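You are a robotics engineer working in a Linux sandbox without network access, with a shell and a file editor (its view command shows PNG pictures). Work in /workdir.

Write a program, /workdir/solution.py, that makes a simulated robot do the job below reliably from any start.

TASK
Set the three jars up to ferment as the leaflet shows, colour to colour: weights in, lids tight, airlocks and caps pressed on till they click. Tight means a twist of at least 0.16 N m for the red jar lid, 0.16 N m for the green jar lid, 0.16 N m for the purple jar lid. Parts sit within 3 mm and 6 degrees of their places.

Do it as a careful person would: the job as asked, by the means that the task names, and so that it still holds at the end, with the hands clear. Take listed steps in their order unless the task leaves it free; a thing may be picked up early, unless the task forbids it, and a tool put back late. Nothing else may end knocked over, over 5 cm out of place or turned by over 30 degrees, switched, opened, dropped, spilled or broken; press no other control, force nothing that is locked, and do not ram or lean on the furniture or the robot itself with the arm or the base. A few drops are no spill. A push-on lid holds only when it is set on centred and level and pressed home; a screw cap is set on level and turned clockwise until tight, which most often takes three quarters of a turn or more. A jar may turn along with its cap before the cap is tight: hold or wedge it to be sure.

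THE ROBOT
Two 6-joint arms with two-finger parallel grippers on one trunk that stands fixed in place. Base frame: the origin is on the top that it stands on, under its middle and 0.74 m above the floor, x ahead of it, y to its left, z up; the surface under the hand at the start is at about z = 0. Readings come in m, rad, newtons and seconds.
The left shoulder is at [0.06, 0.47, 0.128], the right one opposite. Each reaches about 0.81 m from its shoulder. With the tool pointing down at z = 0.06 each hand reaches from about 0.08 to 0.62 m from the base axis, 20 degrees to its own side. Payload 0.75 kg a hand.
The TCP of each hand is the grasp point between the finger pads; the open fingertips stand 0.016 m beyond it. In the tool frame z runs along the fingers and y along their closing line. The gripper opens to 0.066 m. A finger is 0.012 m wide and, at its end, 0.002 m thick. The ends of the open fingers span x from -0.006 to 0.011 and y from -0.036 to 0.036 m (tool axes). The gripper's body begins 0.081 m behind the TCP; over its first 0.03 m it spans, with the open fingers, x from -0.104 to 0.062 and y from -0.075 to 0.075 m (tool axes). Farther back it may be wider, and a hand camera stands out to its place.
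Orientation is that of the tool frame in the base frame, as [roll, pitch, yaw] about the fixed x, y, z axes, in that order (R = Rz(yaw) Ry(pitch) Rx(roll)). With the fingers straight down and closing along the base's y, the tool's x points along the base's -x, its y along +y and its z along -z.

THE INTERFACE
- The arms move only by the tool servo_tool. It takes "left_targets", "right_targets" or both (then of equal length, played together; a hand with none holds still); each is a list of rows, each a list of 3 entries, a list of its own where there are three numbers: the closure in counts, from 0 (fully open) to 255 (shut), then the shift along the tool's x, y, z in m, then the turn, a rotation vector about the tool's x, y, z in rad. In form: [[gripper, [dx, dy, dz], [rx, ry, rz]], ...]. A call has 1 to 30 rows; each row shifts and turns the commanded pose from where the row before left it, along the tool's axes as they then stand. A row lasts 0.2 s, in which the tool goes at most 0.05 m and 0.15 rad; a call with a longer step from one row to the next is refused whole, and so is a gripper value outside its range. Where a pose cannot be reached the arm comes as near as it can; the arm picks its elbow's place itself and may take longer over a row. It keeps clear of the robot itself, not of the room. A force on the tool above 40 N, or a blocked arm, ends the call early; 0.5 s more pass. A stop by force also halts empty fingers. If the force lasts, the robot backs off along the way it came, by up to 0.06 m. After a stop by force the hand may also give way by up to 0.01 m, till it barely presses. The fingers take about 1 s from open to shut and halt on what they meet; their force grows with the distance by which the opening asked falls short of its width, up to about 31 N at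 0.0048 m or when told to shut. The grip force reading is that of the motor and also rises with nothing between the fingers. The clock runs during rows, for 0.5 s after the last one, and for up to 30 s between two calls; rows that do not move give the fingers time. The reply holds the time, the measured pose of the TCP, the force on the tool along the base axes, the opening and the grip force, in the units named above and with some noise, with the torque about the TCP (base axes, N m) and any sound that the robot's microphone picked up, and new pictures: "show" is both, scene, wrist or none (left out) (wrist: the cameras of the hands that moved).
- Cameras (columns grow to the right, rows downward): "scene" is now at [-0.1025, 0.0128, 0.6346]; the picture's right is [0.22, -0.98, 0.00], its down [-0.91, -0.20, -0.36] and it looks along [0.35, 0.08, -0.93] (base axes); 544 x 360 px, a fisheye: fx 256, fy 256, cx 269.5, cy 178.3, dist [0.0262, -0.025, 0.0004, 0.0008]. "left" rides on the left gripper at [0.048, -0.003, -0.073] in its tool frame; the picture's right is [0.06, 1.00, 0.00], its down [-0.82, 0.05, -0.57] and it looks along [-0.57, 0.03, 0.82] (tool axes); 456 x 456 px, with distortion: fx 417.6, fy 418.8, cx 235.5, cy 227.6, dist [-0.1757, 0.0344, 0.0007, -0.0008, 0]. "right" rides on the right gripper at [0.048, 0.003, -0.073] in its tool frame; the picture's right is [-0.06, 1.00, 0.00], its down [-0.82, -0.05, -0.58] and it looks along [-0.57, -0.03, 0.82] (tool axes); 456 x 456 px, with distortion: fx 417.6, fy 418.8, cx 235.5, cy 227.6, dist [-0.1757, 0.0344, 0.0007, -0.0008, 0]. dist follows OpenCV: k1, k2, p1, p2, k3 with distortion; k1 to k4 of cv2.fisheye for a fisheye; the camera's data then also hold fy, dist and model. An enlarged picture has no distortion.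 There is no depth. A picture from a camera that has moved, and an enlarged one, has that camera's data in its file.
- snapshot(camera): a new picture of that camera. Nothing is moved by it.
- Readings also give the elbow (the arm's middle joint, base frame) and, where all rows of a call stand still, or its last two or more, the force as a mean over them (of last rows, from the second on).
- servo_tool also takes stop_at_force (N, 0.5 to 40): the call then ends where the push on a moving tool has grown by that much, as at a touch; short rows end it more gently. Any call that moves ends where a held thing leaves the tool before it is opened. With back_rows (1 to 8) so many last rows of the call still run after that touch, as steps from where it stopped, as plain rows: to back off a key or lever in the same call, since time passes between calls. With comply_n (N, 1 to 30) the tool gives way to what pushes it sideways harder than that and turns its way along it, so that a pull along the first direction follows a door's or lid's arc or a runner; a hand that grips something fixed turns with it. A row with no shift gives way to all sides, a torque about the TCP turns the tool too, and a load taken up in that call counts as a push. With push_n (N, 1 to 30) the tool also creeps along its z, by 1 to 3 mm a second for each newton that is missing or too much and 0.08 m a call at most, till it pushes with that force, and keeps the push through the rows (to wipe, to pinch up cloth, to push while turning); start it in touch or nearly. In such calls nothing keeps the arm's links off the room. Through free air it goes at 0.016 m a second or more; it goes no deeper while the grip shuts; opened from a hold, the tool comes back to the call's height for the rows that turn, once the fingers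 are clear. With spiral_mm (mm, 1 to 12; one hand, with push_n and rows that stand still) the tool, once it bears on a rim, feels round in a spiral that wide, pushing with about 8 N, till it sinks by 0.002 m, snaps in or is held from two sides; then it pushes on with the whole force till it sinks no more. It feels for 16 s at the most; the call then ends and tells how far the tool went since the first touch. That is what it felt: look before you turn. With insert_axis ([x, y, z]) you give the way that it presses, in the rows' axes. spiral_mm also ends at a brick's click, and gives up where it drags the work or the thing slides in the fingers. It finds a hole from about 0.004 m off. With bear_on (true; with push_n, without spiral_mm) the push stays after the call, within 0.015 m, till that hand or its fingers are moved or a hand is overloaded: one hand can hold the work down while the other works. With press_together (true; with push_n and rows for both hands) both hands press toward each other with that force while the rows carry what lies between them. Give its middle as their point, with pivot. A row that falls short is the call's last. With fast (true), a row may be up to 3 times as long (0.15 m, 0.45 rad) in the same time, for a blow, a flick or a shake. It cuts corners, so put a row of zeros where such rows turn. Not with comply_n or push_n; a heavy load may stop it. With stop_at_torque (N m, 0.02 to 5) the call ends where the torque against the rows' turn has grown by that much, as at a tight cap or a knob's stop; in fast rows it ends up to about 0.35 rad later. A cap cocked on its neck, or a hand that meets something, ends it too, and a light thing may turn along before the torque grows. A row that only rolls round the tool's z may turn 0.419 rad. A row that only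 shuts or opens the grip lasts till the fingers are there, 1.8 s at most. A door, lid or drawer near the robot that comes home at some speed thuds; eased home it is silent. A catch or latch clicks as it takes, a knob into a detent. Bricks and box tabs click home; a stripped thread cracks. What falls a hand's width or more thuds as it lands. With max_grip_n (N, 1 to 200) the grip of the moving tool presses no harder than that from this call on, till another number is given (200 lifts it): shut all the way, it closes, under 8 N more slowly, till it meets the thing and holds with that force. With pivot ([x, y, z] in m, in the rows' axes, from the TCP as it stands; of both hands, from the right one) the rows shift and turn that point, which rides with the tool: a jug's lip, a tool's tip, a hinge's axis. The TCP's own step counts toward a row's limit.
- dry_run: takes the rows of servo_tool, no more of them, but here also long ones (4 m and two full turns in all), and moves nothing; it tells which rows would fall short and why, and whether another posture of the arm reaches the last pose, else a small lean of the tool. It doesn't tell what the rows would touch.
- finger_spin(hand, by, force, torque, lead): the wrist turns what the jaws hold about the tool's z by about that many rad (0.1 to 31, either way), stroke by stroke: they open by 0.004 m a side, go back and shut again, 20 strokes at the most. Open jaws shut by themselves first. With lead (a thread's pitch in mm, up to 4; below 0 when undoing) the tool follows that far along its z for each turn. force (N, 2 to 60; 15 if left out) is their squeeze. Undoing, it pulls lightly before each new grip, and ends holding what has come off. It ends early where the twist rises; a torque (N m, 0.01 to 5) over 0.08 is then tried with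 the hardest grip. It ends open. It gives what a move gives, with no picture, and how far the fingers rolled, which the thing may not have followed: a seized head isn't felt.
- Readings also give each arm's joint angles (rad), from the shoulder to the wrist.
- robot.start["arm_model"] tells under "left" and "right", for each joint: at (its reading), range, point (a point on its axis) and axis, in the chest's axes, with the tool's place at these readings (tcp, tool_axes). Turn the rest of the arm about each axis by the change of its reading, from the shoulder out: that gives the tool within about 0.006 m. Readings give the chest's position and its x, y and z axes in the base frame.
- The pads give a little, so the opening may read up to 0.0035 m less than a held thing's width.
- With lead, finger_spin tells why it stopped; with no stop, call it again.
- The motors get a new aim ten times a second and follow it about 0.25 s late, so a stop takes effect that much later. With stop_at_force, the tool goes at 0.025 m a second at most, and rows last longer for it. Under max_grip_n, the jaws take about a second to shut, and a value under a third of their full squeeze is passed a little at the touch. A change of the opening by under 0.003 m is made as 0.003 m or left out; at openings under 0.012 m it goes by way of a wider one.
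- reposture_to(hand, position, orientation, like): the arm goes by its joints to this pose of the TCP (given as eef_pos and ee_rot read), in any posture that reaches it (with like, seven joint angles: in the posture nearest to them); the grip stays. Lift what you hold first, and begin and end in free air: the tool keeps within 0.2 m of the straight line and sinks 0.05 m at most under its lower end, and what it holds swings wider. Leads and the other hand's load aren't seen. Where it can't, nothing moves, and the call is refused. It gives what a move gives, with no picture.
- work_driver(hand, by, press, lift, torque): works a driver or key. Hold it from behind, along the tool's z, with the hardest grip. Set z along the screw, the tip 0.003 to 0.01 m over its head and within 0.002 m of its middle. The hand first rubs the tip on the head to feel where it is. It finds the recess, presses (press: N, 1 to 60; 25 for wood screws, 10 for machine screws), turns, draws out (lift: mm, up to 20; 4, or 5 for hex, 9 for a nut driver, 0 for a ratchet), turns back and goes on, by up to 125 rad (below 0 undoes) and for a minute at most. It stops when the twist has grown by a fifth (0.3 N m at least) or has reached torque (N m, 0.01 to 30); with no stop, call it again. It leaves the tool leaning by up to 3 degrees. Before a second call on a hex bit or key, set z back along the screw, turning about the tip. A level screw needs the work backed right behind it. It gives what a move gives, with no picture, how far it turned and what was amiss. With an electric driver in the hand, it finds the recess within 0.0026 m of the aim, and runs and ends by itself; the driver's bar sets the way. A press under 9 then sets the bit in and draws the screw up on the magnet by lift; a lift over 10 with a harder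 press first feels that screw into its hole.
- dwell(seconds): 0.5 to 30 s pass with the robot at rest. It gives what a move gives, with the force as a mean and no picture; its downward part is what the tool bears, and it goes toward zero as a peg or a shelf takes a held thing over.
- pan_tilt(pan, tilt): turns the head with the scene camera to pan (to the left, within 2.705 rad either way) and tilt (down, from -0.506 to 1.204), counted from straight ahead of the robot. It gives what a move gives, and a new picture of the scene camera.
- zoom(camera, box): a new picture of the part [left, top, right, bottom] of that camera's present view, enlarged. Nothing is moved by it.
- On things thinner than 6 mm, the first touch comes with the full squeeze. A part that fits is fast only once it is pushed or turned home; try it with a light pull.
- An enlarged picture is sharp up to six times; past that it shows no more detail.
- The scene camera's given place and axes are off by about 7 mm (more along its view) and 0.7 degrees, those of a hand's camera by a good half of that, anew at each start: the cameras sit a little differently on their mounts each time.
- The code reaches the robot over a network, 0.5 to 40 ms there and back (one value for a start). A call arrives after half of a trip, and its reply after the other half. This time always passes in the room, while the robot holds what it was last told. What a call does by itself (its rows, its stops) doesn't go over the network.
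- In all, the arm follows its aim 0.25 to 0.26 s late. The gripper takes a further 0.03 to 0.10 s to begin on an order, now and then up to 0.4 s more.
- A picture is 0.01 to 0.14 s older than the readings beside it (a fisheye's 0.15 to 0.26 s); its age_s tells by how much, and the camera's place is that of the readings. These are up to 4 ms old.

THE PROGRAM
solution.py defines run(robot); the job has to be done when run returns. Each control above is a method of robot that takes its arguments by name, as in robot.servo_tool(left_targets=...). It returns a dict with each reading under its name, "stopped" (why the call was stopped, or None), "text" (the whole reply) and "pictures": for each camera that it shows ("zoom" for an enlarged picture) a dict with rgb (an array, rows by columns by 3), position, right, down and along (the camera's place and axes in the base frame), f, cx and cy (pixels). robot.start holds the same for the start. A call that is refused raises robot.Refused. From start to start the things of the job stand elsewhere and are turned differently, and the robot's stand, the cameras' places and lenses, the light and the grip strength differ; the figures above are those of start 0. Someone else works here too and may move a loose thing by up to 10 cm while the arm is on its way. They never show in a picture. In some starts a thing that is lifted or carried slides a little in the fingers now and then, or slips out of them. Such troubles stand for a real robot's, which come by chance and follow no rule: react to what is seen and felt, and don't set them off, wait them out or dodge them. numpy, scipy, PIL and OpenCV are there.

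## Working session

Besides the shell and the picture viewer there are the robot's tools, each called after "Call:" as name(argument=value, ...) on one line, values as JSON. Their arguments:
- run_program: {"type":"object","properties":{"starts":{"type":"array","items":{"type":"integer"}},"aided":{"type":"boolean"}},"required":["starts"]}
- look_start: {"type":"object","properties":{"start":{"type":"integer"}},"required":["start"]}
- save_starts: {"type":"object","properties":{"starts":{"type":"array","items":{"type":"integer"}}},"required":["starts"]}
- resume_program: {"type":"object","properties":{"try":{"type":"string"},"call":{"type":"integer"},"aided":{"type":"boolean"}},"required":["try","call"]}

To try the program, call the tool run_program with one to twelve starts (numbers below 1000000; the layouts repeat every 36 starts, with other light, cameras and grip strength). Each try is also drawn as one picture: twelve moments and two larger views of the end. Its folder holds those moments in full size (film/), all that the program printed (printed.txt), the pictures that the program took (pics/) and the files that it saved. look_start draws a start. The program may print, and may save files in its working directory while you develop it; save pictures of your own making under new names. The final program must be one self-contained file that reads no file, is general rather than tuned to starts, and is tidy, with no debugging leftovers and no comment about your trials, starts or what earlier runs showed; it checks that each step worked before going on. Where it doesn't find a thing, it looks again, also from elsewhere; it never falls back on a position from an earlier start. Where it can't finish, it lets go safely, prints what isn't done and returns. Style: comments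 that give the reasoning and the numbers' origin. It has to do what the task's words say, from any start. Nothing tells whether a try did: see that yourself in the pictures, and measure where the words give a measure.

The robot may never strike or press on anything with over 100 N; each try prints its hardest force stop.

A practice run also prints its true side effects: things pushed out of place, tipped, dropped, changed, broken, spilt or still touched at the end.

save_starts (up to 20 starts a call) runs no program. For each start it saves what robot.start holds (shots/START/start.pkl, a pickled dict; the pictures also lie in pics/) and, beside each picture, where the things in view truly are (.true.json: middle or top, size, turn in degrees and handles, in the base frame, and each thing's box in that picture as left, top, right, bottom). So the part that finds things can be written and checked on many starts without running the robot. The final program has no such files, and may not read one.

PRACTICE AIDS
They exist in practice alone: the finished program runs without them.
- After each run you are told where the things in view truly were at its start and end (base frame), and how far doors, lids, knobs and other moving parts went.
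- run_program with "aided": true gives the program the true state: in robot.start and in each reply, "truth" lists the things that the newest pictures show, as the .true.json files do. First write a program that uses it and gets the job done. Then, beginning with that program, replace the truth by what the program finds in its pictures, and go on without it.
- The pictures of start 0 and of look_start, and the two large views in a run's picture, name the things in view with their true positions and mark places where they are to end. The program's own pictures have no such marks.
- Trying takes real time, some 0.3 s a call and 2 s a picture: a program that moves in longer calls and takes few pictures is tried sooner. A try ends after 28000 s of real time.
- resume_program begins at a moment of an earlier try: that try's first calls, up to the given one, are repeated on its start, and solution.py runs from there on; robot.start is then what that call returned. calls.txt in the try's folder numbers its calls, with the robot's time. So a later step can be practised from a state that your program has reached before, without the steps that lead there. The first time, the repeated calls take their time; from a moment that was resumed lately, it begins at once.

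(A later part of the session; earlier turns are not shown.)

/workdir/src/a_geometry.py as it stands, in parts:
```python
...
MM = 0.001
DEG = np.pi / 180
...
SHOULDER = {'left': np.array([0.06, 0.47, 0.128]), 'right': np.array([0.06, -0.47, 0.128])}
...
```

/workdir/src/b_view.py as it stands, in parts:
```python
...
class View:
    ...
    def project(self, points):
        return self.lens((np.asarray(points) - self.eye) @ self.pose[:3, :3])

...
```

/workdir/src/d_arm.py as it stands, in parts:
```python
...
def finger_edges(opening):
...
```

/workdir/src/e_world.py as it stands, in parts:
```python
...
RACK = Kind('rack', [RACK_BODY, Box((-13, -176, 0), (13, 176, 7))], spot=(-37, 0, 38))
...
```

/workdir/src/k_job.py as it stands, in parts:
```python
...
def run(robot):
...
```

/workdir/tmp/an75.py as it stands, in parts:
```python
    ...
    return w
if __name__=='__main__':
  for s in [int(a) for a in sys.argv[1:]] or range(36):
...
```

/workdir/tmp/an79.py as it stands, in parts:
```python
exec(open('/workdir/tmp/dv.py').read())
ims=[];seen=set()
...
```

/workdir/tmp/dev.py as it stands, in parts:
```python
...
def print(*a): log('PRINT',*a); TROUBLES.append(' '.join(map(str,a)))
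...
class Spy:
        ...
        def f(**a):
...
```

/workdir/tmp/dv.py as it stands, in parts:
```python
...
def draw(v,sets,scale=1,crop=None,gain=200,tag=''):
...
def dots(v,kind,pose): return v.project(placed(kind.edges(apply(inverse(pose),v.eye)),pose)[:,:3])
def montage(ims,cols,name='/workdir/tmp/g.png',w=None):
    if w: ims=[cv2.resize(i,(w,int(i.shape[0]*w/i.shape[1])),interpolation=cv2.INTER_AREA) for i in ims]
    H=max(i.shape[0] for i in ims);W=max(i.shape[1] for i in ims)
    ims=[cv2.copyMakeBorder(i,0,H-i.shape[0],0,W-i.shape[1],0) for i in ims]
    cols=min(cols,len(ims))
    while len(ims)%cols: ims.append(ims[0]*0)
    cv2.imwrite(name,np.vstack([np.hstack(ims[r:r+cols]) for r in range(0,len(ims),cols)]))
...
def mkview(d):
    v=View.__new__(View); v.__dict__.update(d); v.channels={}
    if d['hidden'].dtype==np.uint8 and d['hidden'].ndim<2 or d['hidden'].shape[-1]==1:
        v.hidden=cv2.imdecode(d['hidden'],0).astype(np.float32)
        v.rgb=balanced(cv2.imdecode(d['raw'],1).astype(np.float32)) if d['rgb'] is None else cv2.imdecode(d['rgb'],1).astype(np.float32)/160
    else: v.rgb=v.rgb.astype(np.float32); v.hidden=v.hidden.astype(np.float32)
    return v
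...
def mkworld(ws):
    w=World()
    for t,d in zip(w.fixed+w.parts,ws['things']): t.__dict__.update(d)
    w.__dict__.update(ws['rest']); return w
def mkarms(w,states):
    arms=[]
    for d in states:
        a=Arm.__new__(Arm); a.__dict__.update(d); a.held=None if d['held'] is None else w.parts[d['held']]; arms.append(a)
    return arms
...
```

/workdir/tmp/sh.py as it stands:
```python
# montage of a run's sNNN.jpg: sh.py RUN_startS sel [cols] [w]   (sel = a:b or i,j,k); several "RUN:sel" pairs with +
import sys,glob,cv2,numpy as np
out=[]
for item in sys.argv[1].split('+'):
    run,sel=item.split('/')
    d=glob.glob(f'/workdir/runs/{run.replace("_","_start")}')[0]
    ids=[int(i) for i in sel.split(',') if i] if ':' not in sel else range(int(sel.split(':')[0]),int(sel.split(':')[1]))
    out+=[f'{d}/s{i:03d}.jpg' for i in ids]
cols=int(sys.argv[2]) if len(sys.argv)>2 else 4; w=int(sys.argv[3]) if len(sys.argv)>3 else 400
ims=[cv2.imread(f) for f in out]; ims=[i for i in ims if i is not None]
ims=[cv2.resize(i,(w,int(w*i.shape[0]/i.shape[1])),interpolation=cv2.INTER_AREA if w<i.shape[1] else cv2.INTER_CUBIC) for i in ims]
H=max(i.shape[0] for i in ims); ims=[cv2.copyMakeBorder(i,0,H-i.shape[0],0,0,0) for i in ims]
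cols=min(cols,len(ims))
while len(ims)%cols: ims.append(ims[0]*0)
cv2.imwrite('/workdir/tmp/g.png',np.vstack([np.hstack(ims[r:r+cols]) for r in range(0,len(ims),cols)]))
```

```bash
cd /workdir && sed -i "s/| grep -v \"\${2:-ZZZ}\"/| grep -v 'reply: ..\\\\(left\\\\|right\\\\) joints allow[^,]*,[^,]*\$' | grep -v \"\${2:-ZZZ}\"/" tmp/lg.sh && cat tmp/lg.sh && tmp/lg.sh 036_19 | grep -B22 -A22 "slipped off"
```

```text
#!/bin/bash
# lg.sh RUN_S [grep -v pattern]: log without noise
sed '/Traceback/,$d' /workdir/runs/${1/_/_start}/log.txt | grep -v 'reply: ..\(left\|right\) joints allow[^,]*,[^,]*$' | grep -v "${2:-ZZZ}" | sed 's/  */ /g; s/weight for the \([a-z]*\) jar/\1 W/g; s/tilt est/tilt/' | cut -c1-170
[491 822] hold green lid w=54.7 sc 0.81 chg [-0. -0.2 -0.3] [-0. 0.5 0. ] at [341.1 -11.2 130.9] true-est [-2.1 -1.9 -0.9] tilt 1 true 1 s71
[492 824] lower to 17.0 off [ 1. -0.2 17.7] [-0.2 0.6 -0. ] F [-16. -26. -9.] Tz 0.04 w 54.7
[493 824] hold green lid w=54.7 sc 0.79 chg [0.1 0.1 0.3] [ 0. -0. -0.] at [343.5 -10.1 134.5] true-est [-2.5 -2. -0.5] tilt 1 true 1 s72
[498 830] lower to 2.5 off [ 0.4 0.2 13.4] [0.6 0.3 0.1] F [16. 24. 10.] Tz 0.03 w 54.7
[499 831] hold green lid w=54.7 sc 0.80 chg [ 0.2 -0.1 0.1] [ 0.1 1.4 -0. ] at [344.7 -9.3 130.2] true-est [-2.7 -1.8 -0.2] tilt 2 true 2 s73
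[500 832] lower to 17.0 off [ 0.1 0.8 15.9] [ 0.5 2.2 -0.2] F [-15. -26. -8.] Tz 0.05 w 54.7
[501 833] hold green lid w=54.7 sc 0.79 chg [-0.1 0.3 -0.1] [-0.1 -0.5 0. ] at [345.2 -8.5 133.1] true-est [-3.2 -1.6 -0.1] tilt 2 true 1 s74
[505 838] lower to 2.5 off [-0.3 0.9 13.5] [1.1 1.3 0.1] F [ 3. 4. -1.] Tz -0.02 w 54.7
[506 839] hold green lid w=54.7 sc 0.79 chg [-0.4 -0. -0.4] [ 0.1 -1.3 -0. ] at [341.1 -8.1 131. ] true-est [-3.1 -2.1 -1. ] tilt 0 true 1 s75
[507 840] lower to 17.0 off [ 0.6 0.8 16.4] [-0.4 0.6 0.3] F [-15. -26. -10.] Tz 0.02 w 54.7
[508 841] hold green lid w=54.7 sc 0.77 chg [ 0.4 -0.1 -0. ] [-0. -0.2 -0. ] at [341.4 -7.4 133.4] true-est [-2.4 -1.7 -0.4] tilt 1 true 1 s76
[511 846] lower to 2.5 off [-0.8 0.7 8.7] [-0.1 0.3 0.1] F [16. 27. 8.] Tz -0.01 w 54.7
[512 846] hold green lid w=54.7 sc 0.77 chg [0.3 0.1 0.3] [ 0.1 4.9 -0. ] at [345.7 -6.1 125.5] true-est [-2.8 -2. -0.5] tilt 5 true 4 s77
[513 848] lower to 17.0 off [-0.8 1.1 17. ] [1.7 4.6 0.2] F [-16. -27. -9.] Tz -0.01 w 54.7
[514 849] hold green lid w=54.7 sc 0.80 chg [-0.2 -0.1 0.1] [-0.2 -0.5 0. ] at [347. -6.2 133.9] true-est [-3. -2. 0.1] tilt 4 true 4 s78
[519 854] lower to 2.5 off [-1.3 -0.6 7.1] [ 1.9 4. -0. ] F [17. 28. 8.] Tz 0.01 w 54.7
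[520 855] hold green lid w=54.7 sc 0.77 chg [-0.2 0.1 -0.2] [ 0.2 -3.5 -0. ] at [344.8 -5.9 124.3] true-est [-2.8 -2.2 -0.3] tilt 1 true 0 s79
[521 862] twist 66 -> False turned 66 q2 0.65 off [ 1.4 -4.2 7.7] [ -0.3 -0.2 -66.1] F [-13. -24. -6.] Tz 0.03 w 54.7
[532 889] twist 312 -> False turned 150 q2 0.47 off [-3.4 -3.4 6. ] [ 0.7 2. 161.8] F [ 6. 9. 13.] Tz 0.05 w 54.1
[534 896] twist 228 -> False turned 233 q2 0.57 off [-2.8 1.4 5.3] [-0.2 0.5 78.3] F [14. 24. 15.] Tz 0.10 w 54.1
[536 902] twist 144 -> False turned 317 q2 0.66 off [-3.3 1.8 1.3] [-0.3 0.6 -5.4] F [-4. -6. -2.] Tz 0.08 w 54.1
[538 910] twist 60 -> False turned 376 q2 0.64 off [ 1.4 -2. 0.7] [ -0.8 0. -65. ] F [ 5. 5. -1.] Tz 0.06 w 53.7
[549 931] PRINT green lid: the fingers slipped off the green lid
[549 931] let go green lid off [ 9.6 0.5 14.1] [ 1.4 1.4 -143.9] F [ -6. -15. 9.] Tz -0.05 w 13.9
[550 933] reply: ['right hand out of reach, approached as far as the arm can: row 1 (row 1: the arm is stretched; short by 0.0 m and 0.052 rad)', "right joints allow a tu
[551 934] HELD BACK right [ -4.7 121.5 -260.9 1. 170.4 -7.2] [ 102.8 75.7 62.9 0.3 168.7 -272.1]
[562 944] changed: glass weight [342. -6.1 106. ] tilt 0 
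[562 944] changed: green jar lid [342. -8.1 121. ] tilt 0 from [ 448.1 -106. 11. ]
[562 944] survey 0.1s 8 of 8 
[562 944] pick green lid left tilt 0 open 66 h 11 cost 2.4 cpu 106
[564 952] sight green lid chg [ 0.7 -0.4 3.1] at [343.7 -8.5 122.6] true-est [-1.7 0.4 -1.6] tilt 1 true 0 s80
[575 970] twist 156 -> False turned 460 q2 0.71 off [ 0.1 -0.4 2.9] [ 0. -0. -83.6] F [-2. 3. 3.] Tz 0.06 w 54.7
[577 979] twist 72 -> False turned 532 q2 0.71 off [-0.3 0.3 2.4] [ -0.1 -0. -155.6] F [ 8. -13. 12.] Tz 0.09 w 54.7
[586 1003] twist 312 -> False turned 616 q2 0.70 off [0.6 0.9 0.9] [ 0.3 0. 72.6] F [-13. 20. 0.] Tz 0.07 w 53.7
[588 1010] twist 228 -> True turned 698 q2 0.71 off [1.4 1. 0.2] [ 0.2 0.2 -9.8] F [-9. 15. -0.] Tz 0.36 w 53.7
[589 1011] proof True turned 698 [36, 38] off [1.4 1. 0.2] [ 0.3 0.1 -11.1] F [-15. 24. 0.] Tz 0.38 w 53.7
[590 1012] let go green lid off [1.4 0.9 1.6] [ 0.2 0.5 -71. ] F [ 11. -19. 8.] Tz 0.03 w 53.7
[594 1017] confirm green lid True [1.3 0. 2.4] [-0.1 0.4] at [343. -8.1 117. ] true-est [0. 0. 1.] tilt 0 true 0 turned 698 s81
[594 1017] ======== fit purple lid (state 594) cpu 107
[603 1023] changed: green jar lid [343. -8.1 118. ] tilt 0 from [342. -8.1 121. ]
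[603 1023] survey 0.1s 8 of 8 
[603 1023] pick purple lid right tilt 0 open 66 h 11 cost 0.4 cpu 109
[605 1030] sight purple lid chg [3.3 0.6 2. ] at [ 547.9 -337. 12. ] true-est [-2.4 0.2 -1. ] tilt 0 true 0 s82
[613 1040] hold purple lid w=54.7 sc 0.81 chg [0.3 0.6 1.9] [ 0.6 0.2 -0. ] at [ 549.4 -336.1 22.8] true-est [-2.9 -0.8 -1.8] tilt 1 true 0 s83
[615 1045] hold purple lid w=54.7 sc 0.81 chg [-0.4 -0.6 -0.2] [-0.1 0.3 -0. ] at [ 343.6 -110.7 133.1] true-est [ 2.5 -2.4 -2.1] tilt 1 true 0 s84
```

```bash
cd /workdir && tmp/lg.sh 036_19 'twist' | awk '/fit red airlock/{f=1} f' | head -90
```

```text
[719 1235] ======== fit red airlock (state 719) cpu 125
[729 1244] changed: green airlock [343. -8.1 160. ] tilt 0 from [ 338.3 -229.1 16. ]
[729 1244] survey 0.1s 6 of 6 
[729 1244] pick red airlock right tilt 55 open 45 h 49 cost 1.9 cpu 127
[733 1253] sight red airlock chg [-1.1 2.1 1.9] at [ 50.5 -319.9 17.8] true-est [ 5. -0.7 -1.8] tilt 89 true 90 s100
[741 1265] hold red airlock w=30.6 sc 0.72 chg [ 0.1 -0.1 0.7] [-0. 0.2 0. ] at [ 51.2 -319.1 33.9] true-est [ 6.2 -1.5 -0.9] tilt 88 true 89 s101
[743 1275] hold red airlock w=30.3 sc 0.70 chg [ 1.3 0.3 -2.2] [ 0.3 20.5 -0.9] at [338.3 100.9 171. ] true-est [ 3.5 -3.1 -1. ] tilt 21 true 21 s102
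[743 1275] PRINT red airlock: the red airlock needs another hold
[745 1284] hold red airlock w=30.3 sc 0.73 chg [ 1.2 0.5 -0.6] [ 0. -0.3 -0.2] at [ 120.2 -220.3 36.5] true-est [-4.9 -0.2 -2.5] tilt 90 true 89 s103
[747 1288] lower to -2.0 off [0.2 0.3 3. ] [ 0.4 -0.2 -0. ] F [ 1. -5. 23.] Tz 0.22 w 30.3
[747 1288] let go red airlock off [0.2 0.3 3. ] [ 0.4 -0.2 -0. ] F [ 1. -5. 23.] Tz 0.22 w 30.3
[758 1296] changed: jar of peppers [344.8 100.9 68. ] tilt 6 from [342.8 96.9 65. ]
[758 1296] changed: glass weight [345.8 106.9 108. ] tilt 6 
[758 1296] changed: red jar lid [346.8 105.9 120. ] tilt 6 from [342.8 96.9 118. ]
[758 1296] changed: red airlock [ 116.3 -219.5 16. ] tilt 90 from [ 55.5 -320.6 16. ]
[758 1296] survey 0.1s 6 of 6 
[758 1296] pick red airlock right tilt -60 open 45 h 49 cost 1.9 cpu 138
[762 1306] sight red airlock chg [-8.6 -0.6 4.1] at [ 111.4 -220.6 20.1] true-est [ 4.9 1.1 -4.1] tilt 90 true 90 s105
[773 1323] hold red airlock w=30.6 sc 0.61 chg [ 1.1 -0.6 -0.7] [0.3 0.2 1.1] at [ 113.3 -224.2 29.3] true-est [ 4. 1.7 -4.3] tilt 89 true 89 s106
[776 1333] hold red airlock w=30.6 sc 0.63 chg [ 1.1 -0.2 0.7] [ 0.1 -0.7 0.3] at [340.9 101.6 168.4] true-est [-0.1 6.2 0.6] tilt 1 true 3 s107
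[783 1340] hold red airlock w=30.6 sc 0.64 chg [-0. 0.3 -0.4] [ 0. -0.1 0. ] at [342.5 97.3 174. ] true-est [0.4 6.6 1. ] tilt 1 true 2 s108
[788 1346] hold red airlock w=30.6 sc 0.67 chg [0.4 0. 0.4] [-0. -0.1 -0.1] at [342.6 92.2 174.9] true-est [1.2 6.6 0.1] tilt 0 true 1 s109
[788 1346] lined up [-0.5 -5. 0.8]
[790 1349] lower to -1.0 off [-0.2 -0.2 0.7] [ 0. -0.2 0.2] F [0. 3. 6.] Tz -0.44 w 30.6
[791 1350] bear 3 off [-0.2 -0.7 0.2] [-0.4 -0.2 0.4] F [ 0. -1. 8.] Tz 0.18 w 30.6
[792 1351] bear 6 off [-0.3 -1. -0.1] [-0.4 -0. 0.2] F [ 1. -8. 8.] Tz 0.42 w 30.6
[793 1353] bear 9 off [-0.3 -1.1 -0.3] [-0.3 -0. 0.1] F [ 3. 12. 16.] Tz 0.16 w 30.6
[794 1354] reply: ["right joints allow a turn about the tool's z of: [4.712, -1.222]", 'heard: snap']
[794 1354] bear 12 off [-0.7 -1.1 -1. ] [ 0.1 0.1 -0.2] F [ 4. 6. 16.] Tz 0.27 w 30.6
[795 1355] let go red airlock off [-1.2 -6.1 0. ] [ -0.2 0.3 -160.2] F [ 3. 12. -1.] Tz -0.34 w 30.6
[799 1360] confirm red airlock True [-1.6 -5.1 1. ] [1.4 0.4] at [342.8 96.9 159.3] true-est [ 0. -0. 0.7] tilt 0 true 0 turned 0 s110
[799 1360] ======== fit purple airlock (state 799) cpu 145
[809 1369] changed: jar of peppers [342.8 96.9 65. ] tilt 0 from [344.8 100.9 68. ]
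[809 1369] changed: glass weight [342.8 96.9 106. ] tilt 0 
[809 1369] changed: red jar lid [342.8 96.9 118. ] tilt 0 from [346.8 105.9 120. ]
[809 1369] changed: red airlock [342.8 96.9 160. ] tilt 0 from [ 116.3 -219.5 16. ]
[809 1369] survey 0.1s 5 of 5 
[809 1369] pick purple airlock right tilt -52 open 45 h 49 cost 0.9 cpu 147
[813 1379] sight purple airlock chg [-3.1 -0.6 0.2] at [ 214.4 -483.3 16.6] true-est [ 3.3 3. -0.6] tilt 90 true 90 s112
[823 1394] hold purple airlock w=30.3 sc 0.60 chg [ 0.2 -0.7 -1.8] [ 0.4 -0.3 0.9] at [ 213.8 -483.3 29.6] true-est [ 3.9 5.9 -2.6] tilt 91 true 91 s113
[825 1403] hold purple airlock w=30.3 sc 0.56 chg [ 1. 0.9 -0.1] [-0.1 0.9 -0.2] at [ 344.4 -110.2 174.4] true-est [-3.3 -0.9 -1.4] tilt 1 true 1 s114
[830 1408] hold purple airlock w=30.3 sc 0.62 chg [ 0.3 0.2 -0.6] [0.2 0.6 0.5] at [ 343.8 -113.2 175.5] true-est [-3.6 -1. -1.5] tilt 1 true 1 s115
[830 1408] lined up [2.1 0.2 2. ]
[835 1414] lower to -1.0 off [0.5 0.7 1.7] [ 0.4 -0. -0.2] F [ 4. -0. 10.] Tz 0.34 w 30.3
[836 1415] bear 3 off [0.6 0.6 1.5] [ 0.3 0.1 -0.2] F [ 5. 1. 11.] Tz 0.33 w 30.3
[837 1416] bear 6 off [0.6 0.7 1.3] [ 0.3 0.2 -0.4] F [ 6. 3. 16.] Tz 0.29 w 30.3
[838 1418] bear 9 off [0.7 0.7 1.1] [ 0.3 0.4 -0.8] F [10. 4. 21.] Tz 0.37 w 30.3
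[839 1419] reply: ["right joints allow a turn about the tool's z of: [1.745, -4.189]", 'heard: snap']
[839 1419] bear 12 off [0.6 0.2 0.4] [ 0.3 0.4 -0.7] F [ 6. 2. 20.] Tz 0.24 w 30.3
[840 1420] let go purple airlock off [2.6 0.2 2.6] [ 0.1 0.7 -50.9] F [-0. 1. -2.] Tz -0.28 w 30.3
[844 1425] confirm purple airlock True [ 2.7 -0.5 3. ] [-0.2 1.3] at [ 343.1 -113.1 159.3] true-est [ 0. -0. 0.7] tilt 0 true 0 turned 0 s116
[844 1425] ======== fit red cap (state 844) cpu 155
[853 1429] changed: purple airlock [ 343.1 -113.1 160. ] tilt 0 from [ 217.7 -480.3 16. ]
[853 1429] survey 0.1s 4 of 4 
[853 1429] pick red cap left tilt 12 open 51 h 11 cost 0.5 cpu 157
[856 1441] sight red cap chg [ 5.2 -3.4 0.8] at [221.9 -46.7 7.8] true-est [-1.9 1.3 -0.8] tilt 0 true 0 s117
[863 1449] hold red cap w=37.4 sc 0.80 chg [ 0.1 -0.5 -0.7] [ 0.1 0.4 -0.1] at [221.8 -48. 22.3] true-est [-1.8 0.7 -1.3] tilt 1 true 1 s118
[865 1454] hold red cap w=37.4 sc 0.80 chg [ 0. -0.1 0. ] [ 0. -0.1 -0. ] at [343.6 95.9 214.5] true-est [-1.8 -0. 0.5] tilt 0 true 0 s119
[867 1456] hold red cap w=37.4 sc 0.79 chg [ 0. -0. -0.] [ 0.1 -0. -0. ] at [342.8 96.6 212. ] true-est [-2. 0.3 -0. ] tilt 0 true 0 s120
[867 1456] lined up [0.9 0. 2.3]
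[871 1461] lower to -1.0 off [-0.5 -0.1 -1.2] [0.2 0.1 0.2] F [ 11. -15. 6.] Tz 0.00 w 37.4
[872 1462] bear 3 off [-0.6 0.1 -1.5] [0.1 0. 0.1] F [ 5. -6. 13.] Tz 0.00 w 37.4
[873 1463] bear 6 off [-0.5 0.4 -1.6] [0.1 0. 0.2] F [ 7. -10. 18.] Tz 0.05 w 37.4
[874 1464] bear 9 off [-0.7 1.2 -1.5] [0.2 0.1 0.1] F [ 5. -4. 16.] Tz -0.01 w 37.4
[875 1465] bear 12 off [-2. 2.4 -1.5] [0.4 0.3 0.1] F [-1. 1. 15.] Tz -0.01 w 37.4
[876 1466] bear 15 off [-2.2 2.9 -3.2] [0.5 0.3 0.2] F [ 8. -11. 27.] Tz -0.01 w 37.4
[877 1468] bear 18 off [-3.4 4.4 -5.8] [0.9 0.6 0.2] F [ 5. -6. 25.] Tz 0.01 w 37.4
[878 1469] bear 21 off [-3.8 5.7 -8.2] [1.3 0.7 0.2] F [ 5. -5. 28.] Tz 0.00 w 37.4
[879 1470] PRINT red cap: the red cap did not click
[881 1476] hold red cap w=37.4 sc 0.76 chg [-2.9 -0.1 -6.4] [ 0.3 -2.4 -0.1] at [217.9 -1.5 31.2] true-est [-1.9 1.1 -0.2] tilt 2 true 3 s121
[886 1481] lower to -2.0 off [0.4 0.4 5.6] [-0.6 -0.1 0. ] F [ 1. 0. 19.] Tz -0.14 w 37.4
[886 1481] let go red cap off [0.4 0.4 5.6] [-0.6 -0.1 0. ] F [ 1. 0. 19.] Tz -0.14 w 37.4
[897 1490] changed: red airlock [340.8 99.9 161. ] tilt 1 from [342.8 96.9 160. ]
[897 1490] changed: red airlock cap [220. 2.7 7. ] tilt 0 from [220. -45.3 7. ]
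[897 1490] survey 0.1s 4 of 4 
[897 1490] pick red cap left tilt 0 open 51 h 11 cost 0.9 cpu 163
[900 1500] sight red cap chg [0.5 1.3 1.2] at [220.5 1.3 8.2] true-est [-0.6 1.4 -1.2] tilt 0 true 0 s122
[909 1510] hold red cap w=37.4 sc 0.76 chg [-0.2 0. 0.6] [ 0.1 -0.3 0. ] at [220.8 -0.2 22.1] true-est [ 0.1 1.9 -1.1] tilt 1 true 1 s123
[911 1516] hold red cap w=37.4 sc 0.78 chg [-0.1 -0.1 -0. ] [0. 0.7 0. ] at [343.1 95.4 216.7] true-est [-0.2 0.5 0.3] tilt 1 true 1 s124
[914 1519] hold red cap w=37.4 sc 0.77 chg [-0.3 0.1 -0. ] [-0. -0. 0.] at [343.1 96.4 212.6] true-est [-0.3 0.5 0.4] tilt 0 true 0 s125
[914 1519] lined up [-0.8 1.5 2.1]
[918 1523] lower to -1.0 off [ 0.2 -0.9 1.8] [-0.3 -0.1 -0.1] F [ 12. -18. 7.] Tz 0.00 w 37.4
[919 1524] bear 3 off [-0. 0. -0.1] [ 0.1 0.1 -0.1] F [1. 0. 4.] Tz -0.04 w 37.4
[920 1526] bear 6 off [-0. 0.5 -0.8] [ 0.3 0.2 -0.1] F [-7. 9. 4.] Tz -0.02 w 37.4
[921 1527] bear 9 off [ 0.1 -0.5 -1.1] [ 0.1 0.1 -0.2] F [-3. 4. 8.] Tz -0.02 w 37.4
[922 1528] bear 12 off [ 0.2 -0.9 -1.3] [ 0.1 0. -0.2] F [ 3. -3. 18.] Tz -0.05 w 37.4
[923 1529] bear 15 off [ 0.1 -1.1 -1.5] [-0. -0. 0.] F [ 2. -2. 20.] Tz 0.00 w 37.4
[924 1530] bear 18 off [-0. -0.9 -1.5] [ 0. -0. 0.] F [ 2. -4. 23.] Tz 0.01 w 37.4
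[925 1531] bear 21 off [-0.5 0.8 -2.5] [0.4 0.3 0.1] F [ 2. -2. 22.] Tz -0.01 w 37.4
[926 1532] bear 24 off [ 0. 0.5 -3.7] [0.2 0.2 0.1] F [ 6. -7. 27.] Tz -0.01 w 37.4
```

```bash
cd /workdir && python tmp/sh.py 036_19/100,101,102,103,104,107 3 450 && ls runs/036_start19 | head -20; tmp/lg.sh 036_19 'twist' | grep calibrated -A1; tmp/lg.sh 036_19 'twist' | awk '/bear 24 off \[ 0. 0.5 -3.7/{f=1} f' | head -8
```

```text
cal_left.pkl
cal_right.pkl
calls.txt
film
film.png
log.txt
moves.pkl
pics
printed.txt
s000.jpg
s000.pkl
s001.jpg
s001.pkl
s002.jpg
s002.pkl
s003.jpg
s003.pkl
s004.jpg
s004.pkl
s005.jpg
[38 76] calibrated left [3. 2. 3. 6. 2. 3. 2. 7. 2. 2. 3. 3.] err [ 0.5 0. -0.4 -0.8 2.6 0.8 0. 0.1 0.1 -0.2] [-0.5 -7.6 -0.2 -0.8 0.6 1. ] mount [ 2.3 -2.3 -4.5]
[65 142] calibrated right [6. 9. 4. 1. 8. 2. 3. 6. 2. 6. 7. 4.] err [ 0. -0.7 0.4 0.2 -0.1 -1.1 0.1 0.1 -0.2 -0.1] [ -4.5 -12.3 2.6 -0.4 4.8 0.4] mount [-3.8 6.3 4.3]
[70 159] sight red airlock chg [-3.6 -0.8 -1.9] at [ 51.5 -322. 14.2] true-est [3.9 1.4 1.8] tilt 88 true 90 s2
[926 1532] bear 24 off [ 0. 0.5 -3.7] [0.2 0.2 0.1] F [ 6. -7. 27.] Tz -0.01 w 37.4
[927 1534] bear 27 off [-0.5 2.5 -6.7] [0.9 0.4 0.1] F [ 6. -6. 29.] Tz -0.02 w 37.4
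[928 1535] reply: ["left joints allow a turn about the tool's z of: [1.745, -4.189]", 'heard: snap']
[928 1535] bear 30 off [ -0.5 2.6 -12.7] [0.9 0.7 0.2] F [ 7. -8. 30.] Tz 0.04 w 37.4
[929 1536] let go red cap off [ -1.1 4.3 -10.7] [ -0. 1.5 -119.8] F [ 1. -3. 1.] Tz 0.03 w 37.4
[933 1541] confirm red cap True [-0.3 0.4 0.9] [0.3 0.1] at [342.8 96.9 197.5] true-est [-1. -0. 0.5] tilt 0 true 0 turned 0 s126
[933 1541] ======== fit green cap (state 933) cpu 166
[942 1546] changed: red airlock [341.8 96.9 160. ] tilt 0 from [340.8 99.9 161. ]
```

View /workdir/tmp/g.png

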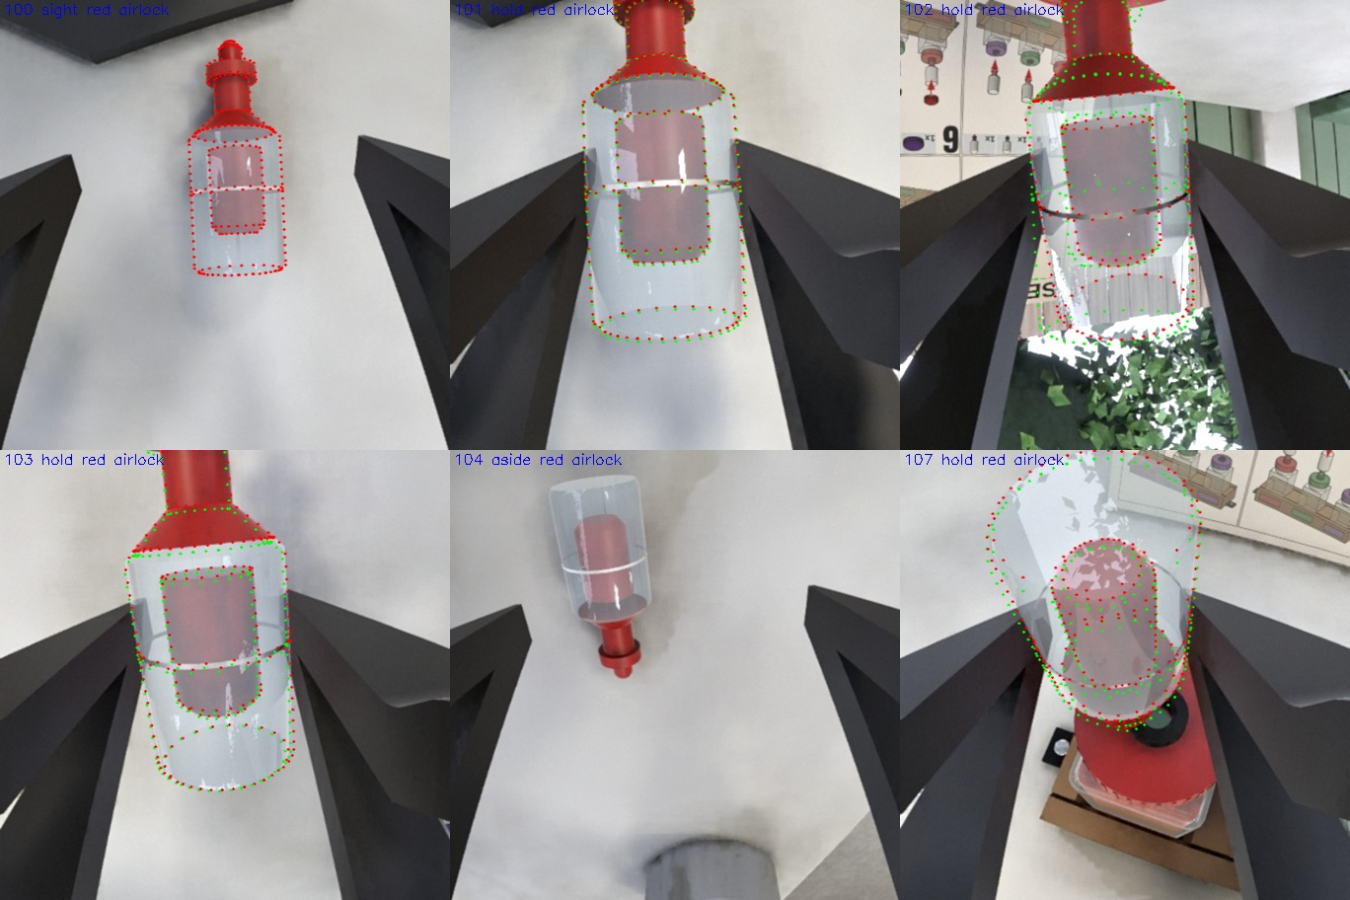

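```bash
cd /workdir && cat tmp/dv.py; grep -h calibrated runs/03[0-6]_*/log.txt | sed 's/  */ /g' | awk '{print}' | cut -c1-200 | wc -l; for f in runs/03[4-6]_*/log.txt; do grep -H calibrated $f | sed 's/  */ /g; s/runs.//; s/.log.txt:[^c]*calibrated//; s/err \[[^]]*\]//' | cut -c1-150; done
```

```text
import pickle,json,glob,sys,time,re
for _f in sorted(glob.glob('/workdir/src/[a-y]_*.py')): exec(compile(open(_f).read(),_f,'exec'))
np.set_printoptions(precision=2,suppress=True,linewidth=200)
def truths(s):
    seen={}
    for c in ['scene','left','right']:
        for t in json.load(open(f'/workdir/shots/{s%36}/pics/000_{c}.true.json'))['things']:
            seen[(t['name'],tuple(t['centre']))]=t
    return list(seen.values())
def img8(v,gain=200): return np.clip(v.rgb*gain,0,255).astype(np.uint8)[...,::-1].copy()
def draw(v,sets,scale=1,crop=None,gain=200,tag=''):
    im=img8(v,gain); o=np.zeros(2)
    if crop is not None:
        c=np.maximum(np.array(crop,int),0); im=im[c[1]:c[3],c[0]:c[2]]; o=c[:2]
    im=cv2.resize(im,None,fx=scale,fy=scale,interpolation=cv2.INTER_CUBIC if scale>1 else cv2.INTER_AREA)
    for uv,col in sets:
        for p in uv:
            if np.all(np.abs(p)<5000): cv2.circle(im,tuple(np.round(((p-o+0.5)*scale-0.5)*4).astype(int)),4,col,-1,cv2.LINE_AA,2)
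    cv2.putText(im,tag,(3,14),0,0.5,(255,0,0))
    return im
def dots(v,kind,pose): return v.project(placed(kind.edges(apply(inverse(pose),v.eye)),pose)[:,:3])
def montage(ims,cols,name='/workdir/tmp/g.png',w=None):
    if w: ims=[cv2.resize(i,(w,int(i.shape[0]*w/i.shape[1])),interpolation=cv2.INTER_AREA) for i in ims]
    H=max(i.shape[0] for i in ims);W=max(i.shape[1] for i in ims)
    ims=[cv2.copyMakeBorder(i,0,H-i.shape[0],0,W-i.shape[1],0) for i in ims]
    cols=min(cols,len(ims))
    while len(ims)%cols: ims.append(ims[0]*0)
    cv2.imwrite(name,np.vstack([np.hstack(ims[r:r+cols]) for r in range(0,len(ims),cols)]))
def load_map(s):
    log=pickle.load(open(f'/workdir/runs/012_start{s}/log.pkl','rb'))
    return table_map([t['pictures']['zoom'] for t in log['tiles']]),log
SS=(2,8,14,18,20,23,24,26,28,34)
def mkview(d):
    v=View.__new__(View); v.__dict__.update(d); v.channels={}
    if d['hidden'].dtype==np.uint8 and d['hidden'].ndim<2 or d['hidden'].shape[-1]==1:
        v.hidden=cv2.imdecode(d['hidden'],0).astype(np.float32)
        v.rgb=balanced(cv2.imdecode(d['raw'],1).astype(np.float32)) if d['rgb'] is None else cv2.imdecode(d['rgb'],1).astype(np.float32)/160
    else: v.rgb=v.rgb.astype(np.float32); v.hidden=v.hidden.astype(np.float32)
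    return v
KIND={k.name:k for k in (*KINDS,RACK,BLOCK)}
def mkworld(ws):
    w=World()
    for t,d in zip(w.fixed+w.parts,ws['things']): t.__dict__.update(d)
    w.__dict__.update(ws['rest']); return w
def mkarms(w,states):
    arms=[]
    for d in states:
        a=Arm.__new__(Arm); a.__dict__.update(d); a.held=None if d['held'] is None else w.parts[d['held']]; arms.append(a)
    return arms
class Shot:
    def __init__(s,run,n=None):
        s.fn=run if n is None else f'/workdir/runs/{run.replace("_","_start")}/s{n:03d}.pkl'; d=pickle.load(open(s.fn,'rb')); s.__dict__.update(d)
        s.name=re.sub(r'.*runs/(\d+)_start(\d+)/s0*(\d+).pkl',r'\1_\2/\3',s.fn)
        s.view=mkview(d['view']); s.world=mkworld(d['world']); s.arms=mkarms(s.world,d['arms']); s.sets=[(KIND[k],p) for k,p in d['sets']]
        if 'side' in d: s.arm=s.arms[list(SHOULDER).index(d['side'])]
def shots(runs,pat):
    for r in runs.split():
        for d in sorted(glob.glob(f'/workdir/runs/{r.replace("_","_start") if "_" in r else r+"_*"}')):
            for l in open(d+'/log.txt'):
                m=re.search(r' s(\d+)\s*$',l)
                if m and re.search(pat,l): yield Shot(f'{d}/s{int(m[1]):03d}.pkl')
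NAMES={(JAR,'red'):'jar of peppers',(JAR,'green'):'jar of pickles',(JAR,'purple'):'jar of beets'}
def tname(p): return NAMES.get((p.kind,p.colour)) or {WEIGHT:'glass weight',LID:p.colour+' jar lid',AIRLOCK:p.colour+' airlock',CAP:p.colour+' airlock cap'}[p.kind]
def true_of(p,near,now):
    c=[t for t in now if t['name']==tname(p)]
    return min(c,key=lambda t:np.linalg.norm(np.array(t['centre'])-near)) if c else None
from PIL import Image
def true_frame(rack):
    """maps true coordinates into the program's frame"""
    x,y=rack[:2,3]; return rack@inverse(shift(0.3 if x<0.32 else 0.35,round(y/0.05)*0.05))
def cal_views(run,side,n=12):
    d=f'/workdir/runs/{run.replace("_","_start")}'; S=int(run.split('_')[1]); st=pickle.load(open(sorted(glob.glob(d+'/state_*.pkl'),key=lambda f:int(f.split('_')[-1][:-4]))[0],'rb'))
    w=mkworld(st['world']); arm=mkarms(w,st['arms'])[list(SHOULDER).index(side)]
    def pic(fn):
        p=json.load(open(fn)); p['rgb']=np.array(Image.open(fn[:-4]+'png').convert('RGB')); return p
    gm=[s.view.given_mount for s in [Shot(f) for f in glob.glob('/workdir/runs/030_start13/s03[0-4].pkl')+glob.glob('/workdir/runs/030_start13/s027.pkl')] if hasattr(s.view,'given_mount') and np.sign(s.view.given_mount[1,3])==(1 if side=='right' else -1)][0]
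    views=[]
    for i,fn in enumerate(sorted(glob.glob(f'{d}/pics/*_{side}.json'),key=lambda f:int(f.split('/')[-1].split('_')[0]))[1:n+1]):
        v=View(pic(fn)); v.given_mount=gm; v.q=backward(side,v.pose@inverse(gm)); v.opening=(0.066,0.04,0.055,0.025)[i%4]; views.append(v)
    return w,arm,views
86
035_start0 left [2. 2. 2. 2. 2. 4. 3. 1. 2. 2. 2. 2.]  [-1.1 13.3 0.8 -0.2 -0.7 2.3] mount [ 2. -3.4 0.4]
035_start0 right [4. 5. 3. 3. 4. 2. 4. 9. 4. 2. 2. 8.]  [-13.8 13.2 -3.7 0.1 1.5 -2.1] mount [ 0.7 2.7 -2.1]
035_start10 left [3. 5. 3. 4. 2. 4. 2. 7. 3. 2. 5. 4.]  [-6.5 10.7 -0.3 -1.5 1.2 1.8] mount [-2.3 1. 4.1]
035_start10 right [2. 8. 3. 4. 3. 3. 1. 3. 1. 2. 3. 4.]  [-12.6 8.7 1.4 -0.3 0.3 2.2] mount [-3. 3.5 10.8]
035_start2 left [3. 6. 2. 2. 3. 4. 3. 2. 3. 2. 3. 3.]  [-2.4 -2.7 1.5 -0.4 0.1 1.8] mount [ 2.1 0.8 -4.5]
035_start2 right [2. 1. 1. 3. 4. 2. 2. 1. 3. 4. 4. 2.]  [-7.4 -2.9 1. -0.9 1.1 1.7] mount [-0.4 -0.8 -7. ]
035_start3 left [4. 5. 3. 3. 3. 8. 2. 4. 2. 4. 2. 5.]  [-2.3 6.4 -2.5 0.8 -1.6 1.1] mount [ 4.1 -0.9 -9.1]
035_start3 right [4. 3. 7. 1. 3. 2. 3. 4. 2. 3. 2. 2.]  [-1.7 3.9 -1. -0.9 1. -0.3] mount [-3.2 -2.5 6.1]
035_start34 left [2. 4. 3. 3. 3. 2. 6. 6. 4. 3. 1. 3.]  [-9.4 -4.5 -0.2 -2.4 -0.4 0.6] mount [-2.9 1.3 2.1]
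035_start34 right [2. 1. 1. 1. 1. 2. 2. 1. 1. 1. 4. 4.]  [-13.9 -7.4 1.6 -0.7 -0.4 2.5] mount [2.8 2.6 3.1]
035_start4 left [2. 2. 4. 5. 2. 2. 3. 2. 2. 3. 2. 3.]  [-7.3 0.8 0.6 -1.1 0.1 1.4] mount [ 0.2 -2.5 -1.7]
035_start4 right [ 3. 4. 1. inf 4. 2. 2. 4. 2. 1. 2. 1.]  [-10.2 2.8 -2.8 -0.5 0.5 0.7] mount [-4.5 0.2 8.5]
035_start6 left [2. 2. 2. 4. 2. 3. 5. 2. 3. 2. 2. 3.]  [-13.2 7.8 -1.9 -1.8 0.9 1.3] mount [ 8.4 -0.5 -7.5]
035_start6 right [2. 2. 4. 5. 2. 2. 3. 4. 3. 4. 2. 3.]  [-10.1 9.3 -1.3 0.3 -0.1 1.6] mount [-1.5 0.3 3.6]
035_start8 left [ 4. 3. 9. 4. 2. inf 2. 1. 2. 2. 3. 3.]  [-25.7 -5.8 2.3 -0.5 -1. 1. ] mount [-2.9 -1.3 0.9]
035_start8 right [ 1. 7. 3. 4. 6. 3. 2. inf 4. 4. 3. 3.]  [-16.6 -3.8 -0.6 -0.1 -2.1 0.8] mount [-1.4 1.5 5. ]
035_start9 left [1. 2. 2. 1. 2. 3. 2. 2. 2. 3. 1. 2.]  [ 4.1 1.3 -0.5 -0.8 -0.2 1.9] mount [-1. -2.7 3.2]
035_start9 right [2. 2. 5. 2. 2. 3. 2. 2. 2. 2. 3. 4.]  [-1.1 0.5 0.5 0.1 -0.6 1.4] mount [ 0.4 3.4 -2.6]
036_start10 left [1. 3. 2. 3. 3. 3. 1. 3. 2. 2. 4. 4.]  [-5.4 10.6 -1.7 -0.9 0.2 1.4] mount [-1.8 0.6 4.1]
036_start10 right [4. 9. 4. 3. 4. 2. 2. 6. 1. 3. 3. 3.]  [-12.4 9.3 1.8 -0.2 0.2 1.6] mount [-2.6 3.5 11. ]
036_start11 left [2. 3. 1. 2. 3. 2. 1. 2. 2. 2. 1. 2.]  [ 2.2 -0.6 -0.9 -0.6 0.3 1.3] mount [-0.7 0.8 -3.3]
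036_start11 right [2. 2. 3. 4. 2. 8. 1. 1. 1. 2. 3. 2.]  [-9.1 -0.5 0.5 -1. 0.8 1.1] mount [-5.3 -1. 9.8]
036_start14 left [8. 2. 2. 2. 2. 3. 3. 2. 2. 2. 3. 1.]  [ 2.9 -0.8 2.2 -0.4 -0.3 2. ] mount [ 0.3 5.1 -3.1]
036_start14 right [3. 1. 2. 4. 1. 3. 2. 3. 4. 2. 3. 2.]  [-11.2 -0.8 -0.7 -0.1 0.1 -0.5] mount [ 3.7 3.4 -1.2]
036_start19 left [3. 2. 3. 6. 2. 3. 2. 7. 2. 2. 3. 3.]  [-0.5 -7.6 -0.2 -0.8 0.6 1. ] mount [ 2.3 -2.3 -4.5]
036_start19 right [6. 9. 4. 1. 8. 2. 3. 6. 2. 6. 7. 4.]  [ -4.5 -12.3 2.6 -0.4 4.8 0.4] mount [-3.8 6.3 4.3]
036_start21 left [ 3. 6. 2. 10. 1. 2. 5. 2. 4. 4. 2. 3.]  [-6.7 1.7 -2.6 -0.8 -0. 1.5] mount [1. 3.1 1.1]
036_start21 right [6. 2. 2. 3. 4. 2. 2. 1. 3. 1. 3. 2.]  [-8.6 8.7 1. -0. -0. 1.1] mount [-0.5 4.3 -0.9]
036_start22 left [1. 2. 2. 3. 2. 4. 4. 2. 2. 2. 5. 4.]  [-10.6 4.4 -1.4 -0.4 0.4 1.1] mount [ 3.1 -1.8 -9.6]
036_start22 right [ 2. 4. 3. 6. 4. 11. 3. 1. 3. 2. 2. 3.]  [-6.5 3.7 0.3 -0.6 1.7 2.1] mount [-0.8 0.5 1.1]
036_start25 left [ 2. 5. 3. 3. 3. 2. 4. inf 3. 3. 2. 2.]  [ 5.1 -4.6 0.1 -1.4 -0.8 0.5] mount [-0.5 -1.5 -6.4]
036_start25 right [2. 1. 3. 9. 4. 2. 1. 2. 5. 4. 3. 6.]  [ 9.4 -5.2 1.1 -0.5 0.7 1.6] mount [ 0.1 0.8 -3. ]
036_start3 left [3. 3. 2. 2. 4. 4. 2. 5. 2. 4. 6. 3.]  [-4.2 6. -1.9 -0.5 -0.7 1.4] mount [ 3.5 -1.3 -9.5]
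036_start3 right [ 4. 3. 8. 3. 1. 3. 3. 11. 3. 1. 4. 3.]  [-3.3 3.8 -1.3 -0.2 -1.3 -0.4] mount [-2.8 -3.9 5.3]
036_start5 left [1. 4. 1. 3. 6. 5. 2. 1. 1. 3. 1. 1.]  [-12.1 10.4 0.4 -0.2 0.4 2.2] mount [ 0.8 -1.5 0.6]
036_start5 right [ 2. 5. 1. 3. 1. 11. 3. 1. 3. 2. 3. 3.]  [-12.1 9.2 -0.9 -1.4 1.3 -0.1] mount [2.3 0.2 0.3]
036_start8 left [ 4. 3. 6. 9. 3. inf 2. 1. 2. 2. 1. 2.]  [-23.5 -4.4 3.1 -0.7 -1. 2. ] mount [-2.6 -1.7 0.7]
036_start8 right [2. 2. 3. 1. 5. 2. 4. 3. 2. 3. 2. 3.]  [-14.6 -2.8 -0.2 -0.5 -0.7 2.6] mount [-1.3 2.3 4.3]
```

```bash
cd /workdir && cat > tmp/an90.py <<'EOF'
exec(open('/workdir/tmp/dv.py').read())
def load_cal(run,side):
    d=f'/workdir/runs/{run.replace("_","_start")}'
    st=pickle.load(open(sorted(glob.glob(d+'/state_*.pkl'),key=lambda f:int(f.split('_')[-1][:-4]))[0],'rb'))
    w=mkworld(st['world']); arm=mkarms(w,st['arms'])[list(SHOULDER).index(side)]
    return w,arm,[mkview(v) for v in pickle.load(open(f'{d}/cal_{side}.pkl','rb'))]
if __name__=='__main__' and len(sys.argv)>2:
    w,arm,views=load_cal(sys.argv[1],sys.argv[2])
    print(arm.mount[:3]/MM,arm.mount[3:]/DEG)
    ims=[]
    for v in views:
        e=finger_edges(v.opening); out=v.pose; v.pose=v.mount; f=v.project(e[:,:3]); v.pose=out
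        ims.append(draw(v,[(f,(0,255,0)),(dots(v,RACK,w.rack.pose),(0,0,255))]))
    montage(ims,4,w=420)
EOF
python tmp/an90.py 036_19 right
```

```text
[-3.75  6.34  4.26] [1.13 0.37 1.07]
```

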